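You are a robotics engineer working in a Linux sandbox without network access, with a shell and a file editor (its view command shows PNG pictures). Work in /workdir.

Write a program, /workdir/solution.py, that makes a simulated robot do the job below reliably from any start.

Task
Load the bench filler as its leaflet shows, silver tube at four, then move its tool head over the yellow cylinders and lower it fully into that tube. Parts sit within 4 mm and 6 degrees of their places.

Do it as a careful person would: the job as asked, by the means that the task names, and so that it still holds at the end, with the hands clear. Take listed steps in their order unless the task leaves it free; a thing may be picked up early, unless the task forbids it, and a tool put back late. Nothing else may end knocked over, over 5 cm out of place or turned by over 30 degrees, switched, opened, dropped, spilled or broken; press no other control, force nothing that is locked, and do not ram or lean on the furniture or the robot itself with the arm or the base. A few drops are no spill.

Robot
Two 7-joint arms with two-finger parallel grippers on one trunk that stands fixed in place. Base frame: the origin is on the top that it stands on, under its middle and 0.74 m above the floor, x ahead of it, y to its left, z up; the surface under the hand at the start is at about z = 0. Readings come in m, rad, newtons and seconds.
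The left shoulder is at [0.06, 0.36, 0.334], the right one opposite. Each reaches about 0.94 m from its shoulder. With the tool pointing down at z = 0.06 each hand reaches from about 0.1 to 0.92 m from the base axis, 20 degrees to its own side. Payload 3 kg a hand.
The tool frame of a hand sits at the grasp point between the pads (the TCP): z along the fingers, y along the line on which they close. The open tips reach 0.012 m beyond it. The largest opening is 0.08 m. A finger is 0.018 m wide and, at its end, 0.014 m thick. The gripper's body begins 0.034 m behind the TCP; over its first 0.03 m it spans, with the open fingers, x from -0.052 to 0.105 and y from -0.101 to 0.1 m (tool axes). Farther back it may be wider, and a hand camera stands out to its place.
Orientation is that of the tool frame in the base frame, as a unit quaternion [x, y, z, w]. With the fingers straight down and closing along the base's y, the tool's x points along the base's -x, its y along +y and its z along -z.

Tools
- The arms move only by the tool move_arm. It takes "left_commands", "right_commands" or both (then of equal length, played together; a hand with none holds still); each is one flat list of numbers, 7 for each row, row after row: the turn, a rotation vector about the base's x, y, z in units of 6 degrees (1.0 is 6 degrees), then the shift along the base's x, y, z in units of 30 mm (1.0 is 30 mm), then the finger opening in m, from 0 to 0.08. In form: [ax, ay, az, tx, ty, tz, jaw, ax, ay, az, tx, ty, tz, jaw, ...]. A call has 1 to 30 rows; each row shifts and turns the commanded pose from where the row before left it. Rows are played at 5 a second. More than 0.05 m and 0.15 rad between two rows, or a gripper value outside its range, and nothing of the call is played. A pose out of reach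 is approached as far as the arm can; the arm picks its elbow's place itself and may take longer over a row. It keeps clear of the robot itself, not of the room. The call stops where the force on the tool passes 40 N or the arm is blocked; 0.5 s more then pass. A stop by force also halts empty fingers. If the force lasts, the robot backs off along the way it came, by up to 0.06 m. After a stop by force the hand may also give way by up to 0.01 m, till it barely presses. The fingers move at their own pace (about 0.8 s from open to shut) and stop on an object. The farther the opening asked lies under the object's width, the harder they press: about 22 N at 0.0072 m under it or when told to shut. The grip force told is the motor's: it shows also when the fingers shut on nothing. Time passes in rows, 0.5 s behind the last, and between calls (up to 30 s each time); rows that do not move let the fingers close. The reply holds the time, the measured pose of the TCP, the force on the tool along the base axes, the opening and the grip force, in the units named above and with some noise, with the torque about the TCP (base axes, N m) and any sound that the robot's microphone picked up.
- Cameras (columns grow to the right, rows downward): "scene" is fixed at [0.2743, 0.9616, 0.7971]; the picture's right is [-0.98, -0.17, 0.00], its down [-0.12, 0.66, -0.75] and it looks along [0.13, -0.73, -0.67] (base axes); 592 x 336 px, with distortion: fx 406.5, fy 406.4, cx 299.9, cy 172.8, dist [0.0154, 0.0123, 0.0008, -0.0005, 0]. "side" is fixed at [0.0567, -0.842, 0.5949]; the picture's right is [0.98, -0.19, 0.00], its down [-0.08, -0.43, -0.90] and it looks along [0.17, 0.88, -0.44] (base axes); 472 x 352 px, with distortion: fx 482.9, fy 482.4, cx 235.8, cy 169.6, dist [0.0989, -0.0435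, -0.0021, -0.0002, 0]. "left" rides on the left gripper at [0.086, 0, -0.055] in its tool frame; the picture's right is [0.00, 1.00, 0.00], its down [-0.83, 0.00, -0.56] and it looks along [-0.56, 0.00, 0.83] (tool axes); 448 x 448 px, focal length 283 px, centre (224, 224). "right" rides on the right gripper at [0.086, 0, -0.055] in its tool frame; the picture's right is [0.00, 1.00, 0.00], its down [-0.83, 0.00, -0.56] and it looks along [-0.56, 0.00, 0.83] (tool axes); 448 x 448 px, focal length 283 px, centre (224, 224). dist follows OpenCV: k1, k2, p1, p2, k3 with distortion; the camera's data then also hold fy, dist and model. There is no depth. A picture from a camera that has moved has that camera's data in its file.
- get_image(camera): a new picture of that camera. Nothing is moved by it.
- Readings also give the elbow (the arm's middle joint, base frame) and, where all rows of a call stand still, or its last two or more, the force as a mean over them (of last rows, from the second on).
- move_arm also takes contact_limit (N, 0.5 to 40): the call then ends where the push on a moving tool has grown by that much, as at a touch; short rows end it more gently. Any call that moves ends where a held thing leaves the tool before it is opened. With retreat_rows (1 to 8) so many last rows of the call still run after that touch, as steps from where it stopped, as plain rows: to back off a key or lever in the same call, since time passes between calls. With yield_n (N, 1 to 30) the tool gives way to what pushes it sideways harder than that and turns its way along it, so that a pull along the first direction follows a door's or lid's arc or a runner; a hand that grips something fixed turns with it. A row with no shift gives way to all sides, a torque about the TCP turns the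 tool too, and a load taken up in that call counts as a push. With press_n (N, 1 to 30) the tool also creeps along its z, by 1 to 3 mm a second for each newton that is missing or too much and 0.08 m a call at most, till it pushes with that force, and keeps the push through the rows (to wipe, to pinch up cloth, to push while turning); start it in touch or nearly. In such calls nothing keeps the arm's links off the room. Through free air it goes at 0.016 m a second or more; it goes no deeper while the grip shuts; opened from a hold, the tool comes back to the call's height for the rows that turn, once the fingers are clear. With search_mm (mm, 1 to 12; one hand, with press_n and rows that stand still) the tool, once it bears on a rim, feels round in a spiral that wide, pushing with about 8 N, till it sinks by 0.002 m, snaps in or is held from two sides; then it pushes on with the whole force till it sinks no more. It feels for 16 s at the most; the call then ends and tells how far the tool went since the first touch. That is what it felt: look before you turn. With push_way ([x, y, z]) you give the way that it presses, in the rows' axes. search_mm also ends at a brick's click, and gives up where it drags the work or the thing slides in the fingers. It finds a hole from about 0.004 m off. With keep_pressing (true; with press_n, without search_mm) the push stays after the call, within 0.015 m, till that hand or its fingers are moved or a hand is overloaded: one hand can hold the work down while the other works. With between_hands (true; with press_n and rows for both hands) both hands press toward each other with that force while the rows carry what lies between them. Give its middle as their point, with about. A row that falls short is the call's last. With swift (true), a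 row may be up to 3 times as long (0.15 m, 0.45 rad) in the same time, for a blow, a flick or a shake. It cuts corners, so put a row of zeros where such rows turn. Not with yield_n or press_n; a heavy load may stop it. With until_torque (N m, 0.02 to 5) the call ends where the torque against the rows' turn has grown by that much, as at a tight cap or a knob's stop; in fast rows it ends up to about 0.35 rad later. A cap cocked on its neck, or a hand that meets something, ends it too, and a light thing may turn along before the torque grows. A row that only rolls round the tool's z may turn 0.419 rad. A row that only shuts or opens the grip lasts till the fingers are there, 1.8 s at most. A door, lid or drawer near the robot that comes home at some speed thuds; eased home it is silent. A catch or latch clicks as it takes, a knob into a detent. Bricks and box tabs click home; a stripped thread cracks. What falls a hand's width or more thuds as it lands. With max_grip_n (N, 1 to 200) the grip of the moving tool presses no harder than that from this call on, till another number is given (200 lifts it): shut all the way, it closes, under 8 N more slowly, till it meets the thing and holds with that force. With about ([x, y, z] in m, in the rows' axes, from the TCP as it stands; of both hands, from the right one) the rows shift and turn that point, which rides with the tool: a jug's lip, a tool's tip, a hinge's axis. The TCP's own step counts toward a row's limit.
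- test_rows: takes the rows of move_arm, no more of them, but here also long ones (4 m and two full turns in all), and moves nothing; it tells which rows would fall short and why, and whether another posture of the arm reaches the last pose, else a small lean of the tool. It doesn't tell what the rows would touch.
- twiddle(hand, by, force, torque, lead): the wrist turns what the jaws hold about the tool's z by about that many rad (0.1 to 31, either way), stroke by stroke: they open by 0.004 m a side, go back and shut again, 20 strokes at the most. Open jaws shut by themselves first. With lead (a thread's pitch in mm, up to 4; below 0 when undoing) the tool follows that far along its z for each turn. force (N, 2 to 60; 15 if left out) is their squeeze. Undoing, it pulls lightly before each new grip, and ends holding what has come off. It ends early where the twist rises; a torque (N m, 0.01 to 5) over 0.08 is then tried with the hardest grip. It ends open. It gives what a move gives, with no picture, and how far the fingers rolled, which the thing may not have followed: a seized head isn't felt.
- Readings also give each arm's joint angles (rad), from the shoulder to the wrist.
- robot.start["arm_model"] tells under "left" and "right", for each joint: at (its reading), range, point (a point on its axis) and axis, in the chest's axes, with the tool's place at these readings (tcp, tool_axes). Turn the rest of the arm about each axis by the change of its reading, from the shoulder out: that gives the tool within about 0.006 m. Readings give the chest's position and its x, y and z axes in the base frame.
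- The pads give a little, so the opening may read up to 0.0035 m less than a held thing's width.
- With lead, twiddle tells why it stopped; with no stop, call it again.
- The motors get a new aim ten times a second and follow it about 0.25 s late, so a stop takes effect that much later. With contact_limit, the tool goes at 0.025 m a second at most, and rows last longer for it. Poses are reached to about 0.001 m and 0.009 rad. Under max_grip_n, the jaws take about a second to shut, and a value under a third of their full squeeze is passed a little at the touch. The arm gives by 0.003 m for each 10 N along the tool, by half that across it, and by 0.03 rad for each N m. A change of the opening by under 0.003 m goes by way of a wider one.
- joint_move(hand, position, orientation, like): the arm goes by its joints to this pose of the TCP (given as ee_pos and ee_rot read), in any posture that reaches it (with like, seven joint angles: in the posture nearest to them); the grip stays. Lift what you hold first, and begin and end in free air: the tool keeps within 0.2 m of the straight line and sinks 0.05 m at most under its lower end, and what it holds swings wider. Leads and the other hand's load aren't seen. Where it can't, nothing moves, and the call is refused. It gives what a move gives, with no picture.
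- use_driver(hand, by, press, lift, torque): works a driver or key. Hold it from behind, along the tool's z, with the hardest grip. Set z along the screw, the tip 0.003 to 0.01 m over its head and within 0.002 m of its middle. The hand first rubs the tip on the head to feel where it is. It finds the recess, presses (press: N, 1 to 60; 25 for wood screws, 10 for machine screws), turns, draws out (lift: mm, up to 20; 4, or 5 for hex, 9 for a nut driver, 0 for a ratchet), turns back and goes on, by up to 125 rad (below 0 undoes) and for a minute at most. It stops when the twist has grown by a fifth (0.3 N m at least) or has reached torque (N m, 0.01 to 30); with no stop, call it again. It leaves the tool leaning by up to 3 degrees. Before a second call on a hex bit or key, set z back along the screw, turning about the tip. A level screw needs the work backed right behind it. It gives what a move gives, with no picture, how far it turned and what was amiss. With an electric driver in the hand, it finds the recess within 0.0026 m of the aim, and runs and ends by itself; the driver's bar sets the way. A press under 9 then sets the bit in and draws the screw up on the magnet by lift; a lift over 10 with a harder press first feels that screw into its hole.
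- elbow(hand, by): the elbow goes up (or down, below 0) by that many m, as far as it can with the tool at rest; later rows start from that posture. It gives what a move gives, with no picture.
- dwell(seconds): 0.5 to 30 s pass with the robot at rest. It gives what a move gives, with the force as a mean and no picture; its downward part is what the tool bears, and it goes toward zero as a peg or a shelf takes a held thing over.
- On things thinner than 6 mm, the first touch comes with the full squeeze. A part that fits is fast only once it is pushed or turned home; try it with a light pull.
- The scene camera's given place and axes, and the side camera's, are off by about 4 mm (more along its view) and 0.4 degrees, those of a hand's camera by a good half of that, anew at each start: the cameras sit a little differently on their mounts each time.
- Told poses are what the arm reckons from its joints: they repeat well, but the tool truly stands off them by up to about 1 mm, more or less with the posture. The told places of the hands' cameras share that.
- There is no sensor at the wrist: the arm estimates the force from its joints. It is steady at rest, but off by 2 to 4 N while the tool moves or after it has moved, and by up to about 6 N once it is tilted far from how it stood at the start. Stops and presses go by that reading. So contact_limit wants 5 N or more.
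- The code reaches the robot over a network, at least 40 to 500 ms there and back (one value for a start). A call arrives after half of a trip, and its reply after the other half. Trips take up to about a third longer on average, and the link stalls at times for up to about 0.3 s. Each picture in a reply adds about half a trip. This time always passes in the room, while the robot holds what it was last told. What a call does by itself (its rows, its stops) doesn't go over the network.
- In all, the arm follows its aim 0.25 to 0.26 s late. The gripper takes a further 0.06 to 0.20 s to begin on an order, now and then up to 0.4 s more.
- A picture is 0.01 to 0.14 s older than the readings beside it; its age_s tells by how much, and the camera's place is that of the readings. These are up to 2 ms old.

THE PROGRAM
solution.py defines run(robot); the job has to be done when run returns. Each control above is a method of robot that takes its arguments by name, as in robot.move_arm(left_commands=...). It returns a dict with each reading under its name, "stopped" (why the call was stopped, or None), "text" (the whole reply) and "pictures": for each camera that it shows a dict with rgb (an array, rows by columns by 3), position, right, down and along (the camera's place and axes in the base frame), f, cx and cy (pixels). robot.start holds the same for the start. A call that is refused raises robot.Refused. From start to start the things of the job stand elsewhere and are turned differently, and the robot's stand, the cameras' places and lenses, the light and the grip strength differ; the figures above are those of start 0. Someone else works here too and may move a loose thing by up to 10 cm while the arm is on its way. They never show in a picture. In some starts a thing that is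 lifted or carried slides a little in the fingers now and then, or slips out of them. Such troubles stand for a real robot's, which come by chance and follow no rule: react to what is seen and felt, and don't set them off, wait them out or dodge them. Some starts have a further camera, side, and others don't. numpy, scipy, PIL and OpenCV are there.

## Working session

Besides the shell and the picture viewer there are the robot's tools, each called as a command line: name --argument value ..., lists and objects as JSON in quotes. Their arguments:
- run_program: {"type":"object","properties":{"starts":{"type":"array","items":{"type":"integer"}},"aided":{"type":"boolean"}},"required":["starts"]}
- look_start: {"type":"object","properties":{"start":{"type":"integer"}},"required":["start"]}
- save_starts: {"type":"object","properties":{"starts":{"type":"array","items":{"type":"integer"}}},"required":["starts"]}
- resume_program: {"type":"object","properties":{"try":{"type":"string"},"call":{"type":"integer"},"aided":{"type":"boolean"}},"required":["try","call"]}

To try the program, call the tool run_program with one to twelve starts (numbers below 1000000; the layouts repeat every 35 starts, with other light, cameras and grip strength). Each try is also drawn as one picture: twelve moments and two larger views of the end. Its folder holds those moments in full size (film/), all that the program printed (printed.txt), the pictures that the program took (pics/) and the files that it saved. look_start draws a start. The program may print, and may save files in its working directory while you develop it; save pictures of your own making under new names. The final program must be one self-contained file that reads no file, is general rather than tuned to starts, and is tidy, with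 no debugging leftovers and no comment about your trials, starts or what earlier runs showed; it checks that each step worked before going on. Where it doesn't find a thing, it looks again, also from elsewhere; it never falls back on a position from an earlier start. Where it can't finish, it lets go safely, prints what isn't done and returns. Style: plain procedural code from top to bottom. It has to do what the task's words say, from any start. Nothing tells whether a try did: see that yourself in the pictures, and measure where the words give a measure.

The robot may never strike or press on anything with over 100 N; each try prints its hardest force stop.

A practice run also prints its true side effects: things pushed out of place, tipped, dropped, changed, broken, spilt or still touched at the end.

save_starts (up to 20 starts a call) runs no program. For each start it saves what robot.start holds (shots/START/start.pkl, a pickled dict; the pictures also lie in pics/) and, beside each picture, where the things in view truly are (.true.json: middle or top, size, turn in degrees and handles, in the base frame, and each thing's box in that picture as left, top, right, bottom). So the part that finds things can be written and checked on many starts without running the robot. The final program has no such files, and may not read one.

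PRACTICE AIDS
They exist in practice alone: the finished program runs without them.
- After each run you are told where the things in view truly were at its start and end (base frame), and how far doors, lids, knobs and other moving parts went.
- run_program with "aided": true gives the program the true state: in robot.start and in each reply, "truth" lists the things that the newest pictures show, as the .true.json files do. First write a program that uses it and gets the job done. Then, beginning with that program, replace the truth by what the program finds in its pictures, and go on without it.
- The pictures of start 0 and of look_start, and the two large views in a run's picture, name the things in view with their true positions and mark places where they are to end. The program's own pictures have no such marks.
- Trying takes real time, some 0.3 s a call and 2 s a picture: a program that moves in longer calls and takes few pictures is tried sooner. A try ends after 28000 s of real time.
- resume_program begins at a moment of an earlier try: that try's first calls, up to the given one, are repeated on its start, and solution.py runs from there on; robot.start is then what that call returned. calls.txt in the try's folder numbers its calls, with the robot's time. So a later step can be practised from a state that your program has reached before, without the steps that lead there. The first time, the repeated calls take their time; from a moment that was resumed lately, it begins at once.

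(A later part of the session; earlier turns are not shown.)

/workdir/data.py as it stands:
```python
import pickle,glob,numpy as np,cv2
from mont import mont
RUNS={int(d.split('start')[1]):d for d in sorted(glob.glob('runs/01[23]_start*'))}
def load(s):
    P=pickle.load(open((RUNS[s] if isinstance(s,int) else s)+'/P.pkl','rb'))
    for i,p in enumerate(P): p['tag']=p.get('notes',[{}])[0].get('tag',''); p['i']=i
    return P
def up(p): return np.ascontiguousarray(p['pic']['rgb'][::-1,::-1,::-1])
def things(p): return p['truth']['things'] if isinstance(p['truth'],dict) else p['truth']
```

run_program --starts '[48,49,50,51,52,53,54,55,56,57,58,59]' --aided true

```text
start 48: the program ran to its end; ended at 633 s after 472 calls; force stops 0; side effects: none; picture: runs/030_start48/film.png
truly, at the start (base frame, m): small yellow cylinder middle [0.217, 0.003, 0.035], turned -79.0 degrees; short black tube middle [0.239, 0.52, 0.063], turned -90.0 degrees; small yellow cylinder middle [0.179, -0.171, 0.035], turned -157.0 degrees; short black tube middle [0.471, 0.52, 0.063], turned -90.0 degrees; small yellow cylinder middle [0.324, -0.131, 0.035], turned -153.0 degrees; short black tube middle [0.355, 0.52, 0.063], turned -90.0 degrees; small yellow cylinder middle [0.332, -0.278, 0.035], turned -22.0 degrees; short silver tube middle [0.297, 0.52, 0.063], turned -90.0 degrees; small yellow cylinder middle [0.429, -0.168, 0.035], turned 104.0 degrees; short black tube middle [0.413, 0.52, 0.063], turned -90.0 degrees; filler tool head middle [0.361, 0.4, 0.249], slid to 0.0 (shut 0.0, open 0.04); filler carriage middle [0.415, 0.4, 0.182], slid to 0.0 (shut 0.0, open 0.407); hose chart middle [0.624, -0.59, 0.133], turned -90.0 degrees; yellow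 hose plug middle [0.375, -0.42, 0.008], turned -90.0 degrees; yellow hose plug middle [0.375, -0.34, 0.008], turned -90.0 degrees; blue hose plug middle [0.375, -0.48, 0.008], turned -90.0 degrees
truly, at the end (base frame, m): small yellow cylinder middle [0.359, 0.297, 0.051], turned 0.0 degrees; short black tube middle [0.239, 0.52, 0.063], turned -90.0 degrees; small yellow cylinder middle [0.36, 0.07, 0.051], turned 0.0 degrees; short black tube middle [0.471, 0.52, 0.063], turned -90.0 degrees; small yellow cylinder middle [0.359, 0.221, 0.051], turned 0.0 degrees; short black tube middle [0.355, 0.52, 0.063], turned -90.0 degrees; small yellow cylinder middle [0.36, -0.007, 0.051], turned 0.0 degrees; short silver tube middle [0.297, 0.52, 0.063], turned -90.0 degrees; small yellow cylinder middle [0.36, 0.145, 0.051], turned -90.0 degrees; short black tube middle [0.413, 0.52, 0.063], turned -90.0 degrees; filler tool head middle [0.361, 0.4, 0.249], slid to 0.0 (shut 0.0, open 0.04); filler carriage middle [0.415, 0.4, 0.182], slid to 0.0 (shut 0.0, open 0.407)
truly, parts that move: filler tool head slides from 0 (shut) to 40 (open) mm: 0 at the start, 0 to 0 on the way, 0 at the end; filler carriage slides from 0 (shut) to 407 (open) mm: 0 at the start, 0 to 0 on the way, 0 at the end
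Not done: setting the tubes into the holders; sliding the head to four; lowering the head into the silver tube

start 49: the program ran to its end; ended at 1184 s after 587 calls; force stops 0; side effects: none; picture: runs/030_start49/film.png
truly, at the start (base frame, m): small yellow cylinder middle [0.091, 0.137, 0.035], turned 31.0 degrees; short black tube middle [0.239, 0.67, 0.063], turned -90.0 degrees; small yellow cylinder middle [0.22, 0.01, 0.035], turned -14.0 degrees; short black tube middle [0.471, 0.67, 0.063], turned -90.0 degrees; small yellow cylinder middle [0.363, 0.009, 0.035], turned -51.0 degrees; short black tube middle [0.355, 0.67, 0.063], turned -90.0 degrees; small yellow cylinder middle [0.39, -0.123, 0.035], turned -177.0 degrees; short silver tube middle [0.297, 0.67, 0.063], turned -90.0 degrees; small yellow cylinder middle [0.465, 0.001, 0.035], turned 30.0 degrees; short black tube middle [0.413, 0.67, 0.063], turned -90.0 degrees; filler tool head middle [0.361, 0.55, 0.249], slid to 0.0 (shut 0.0, open 0.04); filler carriage middle [0.415, 0.55, 0.182], slid to 0.0 (shut 0.0, open 0.407); filler leaflet middle [0.616, 0.136, 0.133], turned -90.0 degrees; hose chart middle [0.624, -0.44, 0.133], turned -90.0 degrees; yellow hose plug middle [0.375, -0.19, 0.008], turned -90.0 degrees; yellow hose plug middle [0.375, -0.27, 0.008], turned -90.0 degrees
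truly, at the end (base frame, m): small yellow cylinder middle [0.36, 0.371, 0.051], turned 0.0 degrees; short black tube middle [0.36, 0.37, 0.086], turned -155.0 degrees; small yellow cylinder middle [0.359, 0.295, 0.051], turned 90.0 degrees; short black tube middle [0.36, 0.447, 0.086], turned -120.0 degrees; small yellow cylinder middle [0.359, 0.218, 0.051], turned 90.0 degrees; short black tube middle [0.36, 0.143, 0.086], turned -177.0 degrees; small yellow cylinder middle [0.359, 0.143, 0.051], turned -180.0 degrees; short silver tube middle [0.359, 0.219, 0.086], turned -150.0 degrees; small yellow cylinder middle [0.361, 0.447, 0.051], turned -90.0 degrees; short black tube middle [0.358, 0.295, 0.086], turned 149.0 degrees
truly, parts that move: filler tool head slides from 0 (shut) to 40 (open) mm: 0 at the start, 0 to 40 on the way, 40 at the end; filler carriage slides from 0 (shut) to 407 (open) mm: 0 at the start, 0 to 331.7 on the way, 331 at the end
Done: the filler is loaded and its head is down in the silver tube.

start 50: the program ran to its end; ended at 578 s after 365 calls; force stops 0; side effects: none; picture: runs/030_start50/film.png
truly, at the start (base frame, m): small yellow cylinder middle [0.223, 0.071, 0.035], turned 179.0 degrees; short black tube middle [0.239, 0.62, 0.063], turned -90.0 degrees; small yellow cylinder middle [0.142, -0.104, 0.035], turned -17.0 degrees; short black tube middle [0.471, 0.62, 0.063], turned -90.0 degrees; small yellow cylinder middle [0.257, -0.039, 0.035], turned -128.0 degrees; short black tube middle [0.355, 0.62, 0.063], turned -90.0 degrees; small yellow cylinder middle [0.341, -0.15, 0.035], turned 3.0 degrees; short silver tube middle [0.297, 0.62, 0.063], turned -90.0 degrees;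 small yellow cylinder middle [0.371, -0.057, 0.035], turned -89.0 degrees; short black tube middle [0.413, 0.62, 0.063], turned -90.0 degrees; hose chart middle [0.624, -0.49, 0.133], turned -90.0 degrees; filler carriage middle [0.415, 0.5, 0.182], slid to 0.0 (shut 0.0, open 0.407); filler tool head middle [0.361, 0.5, 0.249], slid to 0.0 (shut 0.0, open 0.04); yellow hose plug middle [0.375, -0.32, 0.008], turned -90.0 degrees; yellow hose plug middle [0.375, -0.24, 0.008], turned -90.0 degrees; blue hose plug middle [0.375, -0.38, 0.008], turned -90.0 degrees
truly, at the end (base frame, m): small yellow cylinder middle [0.36, 0.398, 0.051], turned 0.0 degrees; short black tube middle [0.359, 0.094, 0.086], turned 180.0 degrees; small yellow cylinder middle [0.36, 0.093, 0.051], turned 0.0 degrees; short black tube middle [0.36, 0.398, 0.086], turned -135.0 degrees; small yellow cylinder middle [0.36, 0.245, 0.051], turned 0.0 degrees; short black tube middle [0.359, 0.245, 0.086], turned 180.0 degrees; small yellow cylinder middle [0.359, 0.169, 0.051], turned 90.0 degrees; short silver tube middle [0.359, 0.17, 0.086], turned -120.0 degrees; small yellow cylinder middle [0.36, 0.322, 0.051], turned 90.0 degrees; short black tube middle [0.359, 0.322, 0.086], turned 180.0 degrees
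truly, parts that move: filler carriage slides from 0 (shut) to 407 (open) mm: 0 at the start, 0 to 331.8 on the way, 330.8 at the end; filler tool head slides from 0 (shut) to 40 (open) mm: 0 at the start, 0 to 40 on the way, 40 at the end
Done: the filler is loaded and its head is down in the silver tube.

start 51: the program ran to its end; ended at 900 s after 504 calls; force stops 2, the hardest at 61 N; side effects: none; picture: runs/030_start51/film.png
truly, at the start (base frame, m): small yellow cylinder middle [0.201, 0.04, 0.035], turned -165.0 degrees; short black tube middle [0.239, 0.57, 0.063], turned -90.0 degrees; small yellow cylinder middle [0.254, -0.101, 0.035], turned 19.0 degrees; short black tube middle [0.471, 0.57, 0.063], turned -90.0 degrees; small yellow cylinder middle [0.353, -0.08, 0.035], turned -75.0 degrees; short black tube middle [0.355, 0.57, 0.063], turned -90.0 degrees; small yellow cylinder middle [0.344, -0.214, 0.035], turned 37.0 degrees; short silver tube middle [0.297, 0.57, 0.063], turned -90.0 degrees; small yellow cylinder middle [0.442, -0.114, 0.035], turned -58.0 degrees; short black tube middle [0.413, 0.57, 0.063], turned -90.0 degrees; yellow hose plug middle [0.375, -0.29, 0.008], turned -90.0 degrees; filler leaflet middle [0.615, 0.022, 0.133], turned -89.0 degrees; filler carriage middle [0.415, 0.45, 0.182], slid to 0.0 (shut 0.0, open 0.407); yellow hose plug middle [0.375, -0.37, 0.008], turned -90.0 degrees; filler tool head middle [0.361, 0.45, 0.249], slid to 0.0 (shut 0.0, open 0.04); blue hose plug middle [0.375, -0.43, 0.008], turned -90.0 degrees
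truly, at the end (base frame, m): small yellow cylinder middle [0.36, 0.043, 0.051], turned 90.0 degrees; short black tube middle [0.359, 0.042, 0.086], turned 176.0 degrees; small yellow cylinder middle [0.36, 0.347, 0.051], turned 90.0 degrees; short black tube middle [0.36, 0.348, 0.086], turned -166.0 degrees; small yellow cylinder middle [0.36, 0.195, 0.051], turned 0.0 degrees; short black tube middle [0.36, 0.194, 0.086], turned -154.0 degrees; small yellow cylinder middle [0.36, 0.119, 0.051], turned -180.0 degrees; short silver tube middle [0.36, 0.119, 0.086], turned 165.0 degrees; small yellow cylinder middle [0.36, 0.271, 0.051], turned -90.0 degrees; short black tube middle [0.359, 0.271, 0.086], turned -165.0 degrees
truly, parts that move: filler carriage slides from 0 (shut) to 407 (open) mm: 0 at the start, 0 to 331.5 on the way, 331.1 at the end; filler tool head slides from 0 (shut) to 40 (open) mm: 0 at the start, 0 to 40 on the way, 40 at the end
Done: the filler is loaded and its head is down in the silver tube.

start 52: the program ran to its end; ended at 568 s after 363 calls; force stops 0; side effects: none; picture: runs/030_start52/film.png
truly, at the start (base frame, m): small yellow cylinder middle [0.088, 0.059, 0.035], turned 18.0 degrees; short black tube middle [0.239, 0.62, 0.063], turned -90.0 degrees; small yellow cylinder middle [0.192, -0.084, 0.035], turned 108.0 degrees; short black tube middle [0.471, 0.62, 0.063], turned -90.0 degrees; small yellow cylinder middle [0.289, -0.05, 0.035], turned 44.0 degrees; short black tube middle [0.355, 0.62, 0.063], turned -90.0 degrees; small yellow cylinder middle [0.397, -0.162, 0.035], turned 153.0 degrees; short silver tube middle [0.297, 0.62, 0.063], turned -90.0 degrees; small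 yellow cylinder middle [0.39, -0.03, 0.035], turned -105.0 degrees; short black tube middle [0.413, 0.62, 0.063], turned -90.0 degrees; filler tool head middle [0.361, 0.5, 0.249], slid to 0.0 (shut 0.0, open 0.04); filler carriage middle [0.415, 0.5, 0.182], slid to 0.0 (shut 0.0, open 0.407); hose chart middle [0.624, -0.49, 0.133], turned -90.0 degrees; filler leaflet middle [0.585, 0.042, 0.133], turned -93.0 degrees; yellow hose plug middle [0.375, -0.24, 0.008], turned -90.0 degrees; yellow hose plug middle [0.375, -0.32, 0.008], turned -90.0 degrees
truly, at the end (base frame, m): small yellow cylinder middle [0.36, 0.245, 0.051], turned -180.0 degrees; short black tube middle [0.36, 0.093, 0.086], turned 180.0 degrees; small yellow cylinder middle [0.36, 0.169, 0.051], turned -180.0 degrees; short black tube middle [0.359, 0.397, 0.086], turned -120.0 degrees; small yellow cylinder middle [0.36, 0.397, 0.051], turned -90.0 degrees; short black tube middle [0.36, 0.245, 0.086], turned -180.0 degrees; small yellow cylinder middle [0.36, 0.093, 0.051], turned -180.0 degrees; short silver tube middle [0.36, 0.169, 0.086], turned -120.0 degrees; small yellow cylinder middle [0.36, 0.321, 0.051], turned -90.0 degrees; short black tube middle [0.36, 0.321, 0.086], turned 180.0 degrees
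truly, parts that move: filler tool head slides from 0 (shut) to 40 (open) mm: 0 at the start, 0 to 40 on the way, 40 at the end; filler carriage slides from 0 (shut) to 407 (open) mm: 0 at the start, 0 to 331.4 on the way, 330.8 at the end
Done: the filler is loaded and its head is down in the silver tube.

start 53: the program ran to its end; ended at 865 s after 413 calls; force stops 0; side effects: none; picture: runs/030_start53/film.png
truly, at the start (base frame, m): small yellow cylinder middle [0.059, 0.135, 0.035], turned -105.0 degrees; short black tube middle [0.239, 0.67, 0.063], turned -90.0 degrees; small yellow cylinder middle [0.16, -0.123, 0.035], turned -99.0 degrees; short black tube middle [0.471, 0.67, 0.063], turned -90.0 degrees; small yellow cylinder middle [0.237, 0.075, 0.035], turned 21.0 degrees; short black tube middle [0.355, 0.67, 0.063], turned -90.0 degrees; small yellow cylinder middle [0.252, -0.013, 0.035], turned 92.0 degrees; short silver tube middle [0.297, 0.67, 0.063], turned -90.0 degrees; small yellow cylinder middle [0.384, -0.013, 0.035], turned -137.0 degrees; short black tube middle [0.413, 0.67, 0.063], turned -90.0 degrees; filler tool head middle [0.361, 0.55, 0.249], slid to 0.0 (shut 0.0, open 0.04); filler carriage middle [0.415, 0.55, 0.182], slid to 0.0 (shut 0.0, open 0.407); filler leaflet middle [0.598, 0.129, 0.133], turned -88.0 degrees; hose chart middle [0.624, -0.44, 0.133], turned -90.0 degrees
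truly, at the end (base frame, m): small yellow cylinder middle [0.359, 0.218, 0.051], turned 90.0 degrees; short black tube middle [0.36, 0.143, 0.086], turned -178.0 degrees; small yellow cylinder middle [0.36, 0.143, 0.051], turned -90.0 degrees; short black tube middle [0.359, 0.447, 0.086], turned -120.0 degrees; small yellow cylinder middle [0.359, 0.37, 0.051], turned 0.0 degrees; short black tube middle [0.36, 0.295, 0.086], turned -165.0 degrees; small yellow cylinder middle [0.36, 0.294, 0.051], turned 180.0 degrees; short silver tube middle [0.36, 0.218, 0.086], turned 150.0 degrees; small yellow cylinder middle [0.359, 0.447, 0.051], turned 0.0 degrees; short black tube middle [0.359, 0.371, 0.086], turned -165.0 degrees
truly, parts that move: filler tool head slides from 0 (shut) to 40 (open) mm: 0 at the start, 0 to 40 on the way, 40 at the end; filler carriage slides from 0 (shut) to 407 (open) mm: 0 at the start, 0 to 331.4 on the way, 330.8 at the end
Done: the filler is loaded and its head is down in the silver tube.

start 54: the program ran to its end; ended at 1037 s after 597 calls; force stops 0; side effects: none; picture: runs/030_start54/film.png
truly, at the start (base frame, m): small yellow cylinder middle [0.165, -0.025, 0.035], turned 156.0 degrees; short black tube middle [0.239, 0.57, 0.063], turned -90.0 degrees; small yellow cylinder middle [0.236, -0.14, 0.035], turned -46.0 degrees; short black tube middle [0.471, 0.57, 0.063], turned -90.0 degrees; small yellow cylinder middle [0.252, 0.001, 0.035], turned 81.0 degrees; short black tube middle [0.355, 0.57, 0.063], turned -90.0 degrees; small yellow cylinder middle [0.285, -0.234, 0.035], turned -54.0 degrees; short silver tube middle [0.297, 0.57, 0.063], turned -90.0 degrees;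 small yellow cylinder middle [0.458, -0.069, 0.035], turned 5.0 degrees; short black tube middle [0.413, 0.57, 0.063], turned -90.0 degrees; filler tool head middle [0.361, 0.45, 0.249], slid to 0.0 (shut 0.0, open 0.04); filler carriage middle [0.415, 0.45, 0.182], slid to 0.0 (shut 0.0, open 0.407); hose chart middle [0.624, -0.54, 0.133], turned -90.0 degrees; yellow hose plug middle [0.375, -0.29, 0.008], turned -90.0 degrees; yellow hose plug middle [0.375, -0.37, 0.008], turned -90.0 degrees; blue hose plug middle [0.375, -0.43, 0.008], turned -90.0 degrees
truly, at the end (base frame, m): small yellow cylinder middle [0.36, 0.194, 0.051], turned 180.0 degrees; short black tube middle [0.36, 0.043, 0.086], turned 165.0 degrees; small yellow cylinder middle [0.359, 0.118, 0.051], turned 90.0 degrees; short black tube middle [0.36, 0.346, 0.086], turned -167.0 degrees; small yellow cylinder middle [0.36, 0.346, 0.051], turned 180.0 degrees; short black tube middle [0.359, 0.271, 0.086], turned -86.0 degrees; small yellow cylinder middle [0.36, 0.043, 0.051], turned 0.0 degrees; short silver tube middle [0.359, 0.118, 0.086], turned 180.0 degrees; small yellow cylinder middle [0.359, 0.271, 0.051], turned -180.0 degrees; short black tube middle [0.36, 0.195, 0.086], turned 135.0 degrees
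truly, parts that move: filler tool head slides from 0 (shut) to 40 (open) mm: 0 at the start, 0 to 40 on the way, 40 at the end; filler carriage slides from 0 (shut) to 407 (open) mm: 0 at the start, 0 to 331.3 on the way, 331.2 at the end
Done: the filler is loaded and its head is down in the silver tube.

start 55: the program ran to its end; ended at 641 s after 354 calls; force stops 0; side effects: none; picture: runs/030_start55/film.png
truly, at the start (base frame, m): small yellow cylinder middle [0.182, -0.059, 0.035], turned 69.0 degrees; short black tube middle [0.239, 0.57, 0.063], turned -90.0 degrees; small yellow cylinder middle [0.229, -0.151, 0.035], turned -143.0 degrees; short black tube middle [0.471, 0.57, 0.063], turned -90.0 degrees; small yellow cylinder middle [0.227, 0.042, 0.035], turned -77.0 degrees; short black tube middle [0.355, 0.57, 0.063], turned -90.0 degrees; small yellow cylinder middle [0.342, -0.17, 0.035], turned -116.0 degrees; short silver tube middle [0.297, 0.57, 0.063], turned -90.0 degrees; small yellow cylinder middle [0.426, -0.072, 0.035], turned -97.0 degrees; short black tube middle [0.413, 0.57, 0.063], turned -90.0 degrees; filler tool head middle [0.361, 0.45, 0.249], slid to 0.0 (shut 0.0, open 0.04); filler carriage middle [0.415, 0.45, 0.182], slid to 0.0 (shut 0.0, open 0.407); filler leaflet middle [0.612, -0.004, 0.133], turned -90.0 degrees; yellow hose plug middle [0.375, -0.29, 0.008], turned -90.0 degrees; yellow hose plug middle [0.375, -0.37, 0.008], turned -90.0 degrees; hose chart middle [0.624, -0.54, 0.133], turned -90.0 degrees
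truly, at the end (base frame, m): small yellow cylinder middle [0.359, 0.195, 0.051], turned 180.0 degrees; short black tube middle [0.36, 0.043, 0.086], turned 165.0 degrees; small yellow cylinder middle [0.359, 0.042, 0.051], turned -90.0 degrees; short black tube middle [0.36, 0.347, 0.086], turned -165.0 degrees; small yellow cylinder middle [0.36, 0.347, 0.051], turned 0.0 degrees; short black tube middle [0.359, 0.196, 0.086], turned 150.0 degrees; small yellow cylinder middle [0.359, 0.119, 0.051], turned 0.0 degrees; short silver tube middle [0.36, 0.119, 0.086], turned 165.0 degrees; small yellow cylinder middle [0.36, 0.271, 0.051], turned -90.0 degrees; short black tube middle [0.36, 0.272, 0.086], turned -180.0 degrees
truly, parts that move: filler tool head slides from 0 (shut) to 40 (open) mm: 0 at the start, 0 to 40 on the way, 40 at the end; filler carriage slides from 0 (shut) to 407 (open) mm: 0 at the start, 0 to 331.3 on the way, 331.3 at the end
Done: the filler is loaded and its head is down in the silver tube.

start 56: the program ran to its end; ended at 552 s after 352 calls; force stops 0; side effects: none; picture: runs/030_start56/film.png
truly, at the start (base frame, m): small yellow cylinder middle [0.171, 0.033, 0.035], turned 134.0 degrees; short black tube middle [0.239, 0.57, 0.063], turned -90.0 degrees; small yellow cylinder middle [0.112, -0.109, 0.035], turned 103.0 degrees; short black tube middle [0.471, 0.57, 0.063], turned -90.0 degrees; small yellow cylinder middle [0.287, -0.076, 0.035], turned 33.0 degrees; short black tube middle [0.355, 0.57, 0.063], turned -90.0 degrees; small yellow cylinder middle [0.273, -0.161, 0.035], turned -1.0 degrees; short silver tube middle [0.297, 0.57, 0.063], turned -90.0 degrees; small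 yellow cylinder middle [0.466, -0.165, 0.035], turned 159.0 degrees; short black tube middle [0.413, 0.57, 0.063], turned -90.0 degrees; filler tool head middle [0.361, 0.45, 0.249], slid to 0.0 (shut 0.0, open 0.04); filler carriage middle [0.415, 0.45, 0.182], slid to 0.0 (shut 0.0, open 0.407); hose chart middle [0.624, -0.54, 0.133], turned -90.0 degrees; yellow hose plug middle [0.375, -0.37, 0.008], turned -90.0 degrees; yellow hose plug middle [0.375, -0.29, 0.008], turned -90.0 degrees; blue hose plug middle [0.375, -0.43, 0.008], turned -90.0 degrees
truly, at the end (base frame, m): small yellow cylinder middle [0.359, 0.347, 0.051], turned -90.0 degrees; short black tube middle [0.359, 0.043, 0.086], turned -180.0 degrees; small yellow cylinder middle [0.359, 0.042, 0.051], turned 180.0 degrees; short black tube middle [0.359, 0.347, 0.086], turned -165.0 degrees; small yellow cylinder middle [0.359, 0.271, 0.051], turned -180.0 degrees; short black tube middle [0.359, 0.195, 0.086], turned -165.0 degrees; small yellow cylinder middle [0.359, 0.195, 0.051], turned 180.0 degrees; short silver tube middle [0.36, 0.119, 0.086], turned 150.0 degrees; small yellow cylinder middle [0.36, 0.119, 0.051], turned -180.0 degrees; short black tube middle [0.36, 0.272, 0.086], turned 180.0 degrees
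truly, parts that move: filler tool head slides from 0 (shut) to 40 (open) mm: 0 at the start, 0 to 40 on the way, 40 at the end; filler carriage slides from 0 (shut) to 407 (open) mm: 0 at the start, 0 to 331.5 on the way, 331.3 at the end
Done: the filler is loaded and its head is down in the silver tube.

start 57: the program ran to its end; ended at 537 s after 351 calls; force stops 0; side effects: none; picture: runs/030_start57/film.png
truly, at the start (base frame, m): small yellow cylinder middle [0.177, -0.022, 0.035], turned -57.0 degrees; short black tube middle [0.239, 0.57, 0.063], turned -90.0 degrees; small yellow cylinder middle [0.249, -0.218, 0.035], turned -13.0 degrees; short black tube middle [0.471, 0.57, 0.063], turned -90.0 degrees; small yellow cylinder middle [0.298, -0.113, 0.035], turned -87.0 degrees; short black tube middle [0.355, 0.57, 0.063], turned -90.0 degrees; small yellow cylinder middle [0.394, -0.196, 0.035], turned -107.0 degrees; short silver tube middle [0.297, 0.57, 0.063], turned -90.0 degrees; small yellow cylinder middle [0.434, -0.079, 0.035], turned -76.0 degrees; short black tube middle [0.413, 0.57, 0.063], turned -90.0 degrees; filler carriage middle [0.415, 0.45, 0.182], slid to 0.0 (shut 0.0, open 0.407); filler tool head middle [0.361, 0.45, 0.249], slid to 0.0 (shut 0.0, open 0.04); yellow hose plug middle [0.375, -0.29, 0.008], turned -90.0 degrees; yellow hose plug middle [0.375, -0.37, 0.008], turned -90.0 degrees; blue hose plug middle [0.375, -0.43, 0.008], turned -90.0 degrees; hose chart middle [0.624, -0.54, 0.133], turned -90.0 degrees
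truly, at the end (base frame, m): small yellow cylinder middle [0.36, 0.347, 0.051], turned 0.0 degrees; short black tube middle [0.359, 0.043, 0.086], turned 165.0 degrees; small yellow cylinder middle [0.36, 0.043, 0.051], turned 0.0 degrees; short black tube middle [0.361, 0.346, 0.086], turned -165.0 degrees; small yellow cylinder middle [0.359, 0.195, 0.051], turned 0.0 degrees; short black tube middle [0.36, 0.194, 0.086], turned -165.0 degrees; small yellow cylinder middle [0.359, 0.119, 0.051], turned 0.0 degrees; short silver tube middle [0.359, 0.118, 0.086], turned 165.0 degrees; small yellow cylinder middle [0.36, 0.271, 0.051], turned -90.0 degrees; short black tube middle [0.36, 0.271, 0.086], turned 180.0 degrees
truly, parts that move: filler carriage slides from 0 (shut) to 407 (open) mm: 0 at the start, 0 to 331.3 on the way, 331.3 at the end; filler tool head slides from 0 (shut) to 40 (open) mm: 0 at the start, 0 to 40 on the way, 40 at the end
Done: the filler is loaded and its head is down in the silver tube.

start 58: the program ran to its end; ended at 552 s after 362 calls; force stops 0; side effects: none; picture: runs/030_start58/film.png
truly, at the start (base frame, m): small yellow cylinder middle [0.242, -0.095, 0.035], turned 77.0 degrees; short black tube middle [0.239, 0.57, 0.063], turned -90.0 degrees; small yellow cylinder middle [0.132, -0.205, 0.035], turned 53.0 degrees; short black tube middle [0.471, 0.57, 0.063], turned -90.0 degrees; small yellow cylinder middle [0.331, -0.073, 0.035], turned -37.0 degrees; short black tube middle [0.355, 0.57, 0.063], turned -90.0 degrees; small yellow cylinder middle [0.405, -0.189, 0.035], turned 42.0 degrees; short silver tube middle [0.297, 0.57, 0.063], turned -90.0 degrees; small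 yellow cylinder middle [0.454, -0.08, 0.035], turned -7.0 degrees; short black tube middle [0.413, 0.57, 0.063], turned -90.0 degrees; filler tool head middle [0.361, 0.45, 0.249], slid to 0.0 (shut 0.0, open 0.04); filler carriage middle [0.415, 0.45, 0.182], slid to 0.0 (shut 0.0, open 0.407); hose chart middle [0.624, -0.54, 0.133], turned -90.0 degrees; yellow hose plug middle [0.375, -0.29, 0.008], turned -90.0 degrees
truly, at the end (base frame, m): small yellow cylinder middle [0.36, 0.195, 0.051], turned 180.0 degrees; short black tube middle [0.36, 0.043, 0.086], turned 165.0 degrees; small yellow cylinder middle [0.361, 0.043, 0.051], turned 180.0 degrees; short black tube middle [0.36, 0.347, 0.086], turned -165.0 degrees; small yellow cylinder middle [0.36, 0.346, 0.051], turned 90.0 degrees; short black tube middle [0.36, 0.196, 0.086], turned -165.0 degrees; small yellow cylinder middle [0.36, 0.119, 0.051], turned 90.0 degrees; short silver tube middle [0.359, 0.12, 0.086], turned 165.0 degrees; small yellow cylinder middle [0.36, 0.27, 0.051], turned 90.0 degrees; short black tube middle [0.36, 0.271, 0.086], turned 180.0 degrees
truly, parts that move: filler tool head slides from 0 (shut) to 40 (open) mm: 0 at the start, 0 to 40 on the way, 40 at the end; filler carriage slides from 0 (shut) to 407 (open) mm: 0 at the start, 0 to 331.3 on the way, 331.3 at the end
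Done: the filler is loaded and its head is down in the silver tube.

start 59: the program ran to its end; ended at 755 s after 426 calls; force stops 0; side effects: none; picture: runs/030_start59/film.png
truly, at the start (base frame, m): small yellow cylinder middle [0.213, 0.031, 0.035], turned 51.0 degrees; short black tube middle [0.239, 0.57, 0.063], turned -90.0 degrees; small yellow cylinder middle [0.138, -0.15, 0.035], turned 105.0 degrees; short black tube middle [0.471, 0.57, 0.063], turned -90.0 degrees; small yellow cylinder middle [0.35, -0.075, 0.035], turned -92.0 degrees; short black tube middle [0.355, 0.57, 0.063], turned -90.0 degrees; small yellow cylinder middle [0.308, -0.172, 0.035], turned -37.0 degrees; short silver tube middle [0.297, 0.57, 0.063], turned -90.0 degrees; small yellow cylinder middle [0.433, -0.11, 0.035], turned 145.0 degrees; short black tube middle [0.413, 0.57, 0.063], turned -90.0 degrees; filler leaflet middle [0.614, 0.02, 0.133], turned -90.0 degrees; filler carriage middle [0.415, 0.45, 0.182], slid to 0.0 (shut 0.0, open 0.407); filler tool head middle [0.361, 0.45, 0.249], slid to 0.0 (shut 0.0, open 0.04); hose chart middle [0.624, -0.54, 0.133], turned -90.0 degrees; yellow hose plug middle [0.375, -0.29, 0.008], turned -90.0 degrees; yellow hose plug middle [0.375, -0.37, 0.008], turned -90.0 degrees
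truly, at the end (base frame, m): small yellow cylinder middle [0.36, 0.347, 0.051], turned -180.0 degrees; short black tube middle [0.359, 0.043, 0.086], turned 165.0 degrees; small yellow cylinder middle [0.359, 0.043, 0.051], turned 90.0 degrees; short black tube middle [0.36, 0.346, 0.086], turned 2.0 degrees; small yellow cylinder middle [0.359, 0.27, 0.051], turned -90.0 degrees; short black tube middle [0.359, 0.195, 0.086], turned -165.0 degrees; small yellow cylinder middle [0.36, 0.119, 0.051], turned 90.0 degrees; short silver tube middle [0.36, 0.118, 0.086], turned 165.0 degrees; small yellow cylinder middle [0.359, 0.195, 0.051], turned -90.0 degrees; short black tube middle [0.359, 0.27, 0.086], turned -177.0 degrees
truly, parts that move: filler carriage slides from 0 (shut) to 407 (open) mm: 0 at the start, 0 to 331.4 on the way, 331.3 at the end; filler tool head slides from 0 (shut) to 40 (open) mm: 0 at the start, 0 to 40 on the way, 40 at the end
Done: the filler is loaded and its head is down in the silver tube.
```

```bash
cd /workdir; ls; ls runs | tail -20; wc -l src/*; cat mk.sh; cat tr.py; cat lg.py
```

```text
data.py
dev.py
ed.py
ev.sh
geo.py
lg.py
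lib0.py
m1.py
m2.py
mk.sh
mont.py
op.py
p1.py
p2.py
p3.py
p4.py
p5.py
p6.py
p7.py
p9.py
pics
pv.py
runs
shots
sim.py
sl.py
solution.py
src
src_lane_backup
src_prediff_backup
src_prefix_backup
src_preleaf_backup
st.py
start0
sum18.sh
t1.py
t10.py
t11.py
t12.py
t13.py
t14.py
t15.py
t16.py
t17.py
t18.py
t19.py
t2.py
t20.py
t21.py
t22.py
t23.py
t24.py
t25.py
t26.py
t27.py
t28.py
t29.py
t3.py
t30.py
t31.py
t32.py
t33.py
t34.py
t35.py
t36.py
t37.py
t38.py
t39.py
t4.py
t40.py
t41.py
t42.py
t43.py
t44.py
t45.py
t46.py
t47.py
t48.py
t49.py
t5.py
t50.py
t51.py
t52.py
t53.py
t54.py
t55.py
t56.py
t57.py
t58.py
t59.py
t6.py
t60.py
t61.py
t62.py
t63.py
t64.py
t7.py
t8.py
t9.py
t_disc.py
t_held.py
t_lie.py
t_map.py
t_plan.py
t_rec.py
t_route.py
tab.py
tab2.py
toy.py
toy2.py
toy3.py
toy4.py
toy5.py
tr.py
v
028_start5
028_start6
029_start1
029_start10
029_start3
029_start4
029_start8
029_start9
030_start48
030_start49
030_start50
030_start51
030_start52
030_start53
030_start54
030_start55
030_start56
030_start57
030_start58
030_start59
   116 src/a_head.py
   303 src/b_kin.py
   231 src/c_move.py
   286 src/d_plan.py
    54 src/dbg.py
   311 src/e_see.py
    68 src/exp1.py
    53 src/exp10.py
    57 src/exp2.py
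   108 src/exp3.py
    26 src/exp4.py
    17 src/exp5.py
    18 src/exp6.py
    25 src/exp7.py
    25 src/exp8.py
    22 src/exp9.py
   440 src/f_find.py
   549 src/g_main.py
  2709 total
#!/bin/bash
cd /workdir
if [ "$1" = final ]; then cat src/{a_head,b_kin,c_move,d_plan,e_see,f_find,g_main}.py | grep -v '#DBG' > solution.py
else cat src/{a_head,b_kin,c_move,d_plan,e_see,f_find,g_main}.py ${1:+src/$1.py} src/dbg.py > solution.py; fi
python -c "import solution" && (python -m pyflakes solution.py 2>/dev/null; wc -l solution.py)
# tube story of a run in the filler's frame (cm): events and true tube moves
import sys,re,glob
from data import *
for d in sorted(sum([glob.glob(f'runs/{a}') for a in sys.argv[1].split(',')],[])):
    P=load(d); ev=[]; kind=sys.argv[2] if len(sys.argv)>2 else 'tube'; seen=[]; txt=open(d+'/log.txt').read()
    F=np.array(re.search(r'rms \S+ \[([^\]]*)\]',txt)[1].split(),float); cm=lambda v:str([round(100*x) for x in v]).replace(', ',','); fc=lambda v:cm(np.array(v)-F[:len(v)])
    for p in P:
        for t in things(p) if p['truth'] else []:
            c=np.array(t['centre'])
            if ('tube' if kind=='tube' else 'yellow cyl') in t['name'] and (t['tilt']>4 or kind=='tube' and min(abs(c[2]-.063),abs(c[2]-.086))>.0015):
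                if not any(np.abs(c-s).max()<0.012 for s in seen): seen.append(c); ev.append((p['n']+.5,f"p{p['i']}{t['name'][6]}{fc(c)}"+f"t{t['tilt']}"*(t['tilt']!=90)))
    looks=0
    for l in txt.split('\n'):
        m=re.match(r'\[(\d+) (\d+) p-?\d+\] +(look|DROP|PUSH|NOT GRIPPED|no route|LOST|CARRY '+kind+'|TEXT.*passed|TEXT.*blocked|TEXT.*leant|NO BYPASS|UNCLEAR|REFUSED|RISE CUT|Trace|slid)(.*)',l)
        if not m: continue
        k,r=m[3],m[4]; f=[float(x) for x in re.findall(r'-?\d+\.\d*',r)]
        if k=='look': looks+=1; continue
        s={'DROP':lambda:'\n DROP'+cm(f[:3]),'PUSH':lambda:f'P{r.split()[1][0]}{f[0]:.0f}'+fc(f[1:3])+cm(f[7:9]),'CARRY '+kind:lambda:f'C{r.split()[1][0]}{f[0]:.0f}'+fc(f[1:4])+'>'+fc(f[7:9])}.get(k,lambda:('LEANT' if 'leant' in k else 'FORCE' if 'TEXT' in k else k)+'@'+m[1]*(k!='REFUSED'))()
        if looks>2 and any('DROP' in e[1] or 'LOST' in e[1] for e in ev): s=f'({looks} looks)'+s
        looks=0; ev.append((int(m[1]),s))
    out=[]
    for _,s in sorted(ev,key=lambda e:e[0]):
        if s not in out[-3:] and not(s.startswith('LOST') and out and 'DROP' in out[-1]): out.append(s)
    print('==',d,f'y0={F[1]+.255:.2f}',' '.join(out),f'({looks} looks)',open(d+'/printed.txt').read()[:8])
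# log lines of a run between two calls
import sys,re,glob
for a in sys.argv[1:]:
    r,rng=a.split(':'); lo,hi=map(int,rng.split('-')); d='runs/'+r.replace('_','_start'); print('==',a)
    for l in open(d+'/log.txt').read().split('\n'):
        m=re.match(r'\[(\d+) ',l)
        if m and lo<=int(m[1])<=hi and not l.endswith('look'): print(re.sub(r'\s+',' ',l).replace('[ ','[').replace(', ',',')[:260])
```

```bash
cd /workdir; python tr.py '030*' | cut -c1-220 | head -150
```

```text
== runs/030_start48 y0=0.40 Cl3[-12,37,11]>[0,-15] REFUSED@ Cl2[-1,37,11]>[0,-15] Cl2[0,37,11]>[0,-15] Cl2[0,38,11]>[0,-15] (0 looks) Not done
== runs/030_start49 y0=0.55 REFUSED@ LOST@46 (23 looks)Cl1[-12,38,11]>[0,-15] LOST@256 p54b[-4,33,1] (5 looks)Cl2[-1,38,11]>[0,-15] NO BYPASS@286 p61b[0,-15,16]t2 Cl1[-6,38,11]>[0,-8] p65s[0,-8,17]t0 p66s[0,-8,15]t0 slid
== runs/030_start50 y0=0.50 REFUSED@ Cl1[-12,38,11]>[0,-15] p43b[0,-15,17]t0 p44b[0,-15,15]t0 Cl1[-6,38,11]>[0,-8] p47s[0,-8,17]t1 p48s[0,-8,15]t0 Cl1[0,37,11]>[0,0] p51b[0,0,17]t0 p52b[0,0,15]t0 Cl1[5,37,11]>[0,8] p55b[
== runs/030_start51 y0=0.45 LOST@50 (5 looks)slid@169 FORCE@179 Pl-7[-14,21][-1,-8] FORCE@181 Pl-5[-14,21][0,-4] LEANT@185 LEANT@186 LEANT@187 LEANT@188 (3 looks)NO BYPASS@210 REFUSED@ slid@237 (24 looks)Cl2[-12,38,11]>[
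== runs/030_start52 y0=0.50 REFUSED@ Cl1[-12,38,11]>[0,-15] p41b[0,-15,17]t0 p42b[0,-15,15]t0 Cl1[-6,38,11]>[0,-8] p45s[0,-7,17]t0 p46s[0,-8,15]t0 Cl1[0,38,11]>[0,0] p49b[0,0,17]t0 p50b[0,0,15]t0 Cl1[5,38,11]>[0,8] p53b[
== runs/030_start53 y0=0.55 REFUSED@ Cl1[-12,37,11]>[0,-15] p54b[0,-15,17]t1 p55b[0,-15,15]t1 Cl1[-6,37,11]>[0,-8] p58s[0,-8,17]t0 p59s[0,-8,15]t0 Cl1[0,37,11]>[0,0] p62b[0,0,17]t0 p63b[0,0,15]t0 Cl1[5,37,11]>[0,8] p66b[
== runs/030_start54 y0=0.45 Cl2[-12,37,11]>[0,-15] p44b[0,-15,17]t0 p45b[0,-15,15]t0 Cl1[-6,37,11]>[0,-8] p48s[0,-8,17]t0 p49s[0,-8,16]t0 Cl1[-1,37,11]>[0,0] LOST@255 p52b[-6,33,1] (5 looks)Pl-0[-14,33][7,0] p59b[0,33,1]
== runs/030_start55 y0=0.45 Cl2[-12,38,11]>[0,-15] p44b[0,-15,17]t0 p45b[0,-15,15]t0 Cl1[-6,38,11]>[0,-8] p48s[0,-8,17]t0 p49s[0,-8,16]t0 Cl1[0,38,11]>[0,0] p52b[0,0,17]t0 p53b[0,0,16]t0 Cl1[5,38,11]>[0,8] p56b[0,8,17]t0
== runs/030_start56 y0=0.45 Cl2[-12,37,11]>[0,-15] p44b[0,-15,17]t0 p45b[0,-15,15]t0 Cl1[-6,37,11]>[0,-8] p48s[0,-8,17]t0 p49s[0,-8,16]t1 Cl1[-1,38,11]>[0,0] p52b[0,0,17]t0 p53b[0,0,15]t0 Cl1[5,37,11]>[0,8] p56b[0,8,17]t
== runs/030_start57 y0=0.45 Cl2[-12,38,11]>[0,-15] p43b[0,-15,17]t0 p44b[0,-15,15]t0 Cl1[-6,38,11]>[0,-8] p47s[0,-8,17]t0 p48s[0,-8,16]t1 Cl1[0,37,11]>[0,0] p51b[0,0,17]t0 p52b[0,0,15]t0 Cl1[5,37,11]>[0,8] p55b[0,8,17]t0
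== runs/030_start58 y0=0.45 Cl2[-12,37,11]>[0,-15] p46b[0,-15,17]t0 p47b[0,-15,15]t0 Cl1[-6,37,11]>[0,-8] p50s[0,-8,17]t1 p51s[0,-8,16]t1 Cl1[0,37,11]>[0,0] p54b[0,0,17]t0 p55b[0,0,15]t0 Cl1[5,37,11]>[0,8] p58b[0,8,17]t0
== runs/030_start59 y0=0.45 REFUSED@ LOST@115 (12 looks)Cl2[-12,38,11]>[0,-15] p46b[0,-15,17]t0 p47b[0,-15,15]t0 Cl1[-6,38,11]>[0,-8] p50s[0,-7,17]t0 p51s[0,-8,15]t0 Cl1[0,38,11]>[0,0] p54b[0,0,17]t0 p55b[0,0,15]t0 Cl1[5
```

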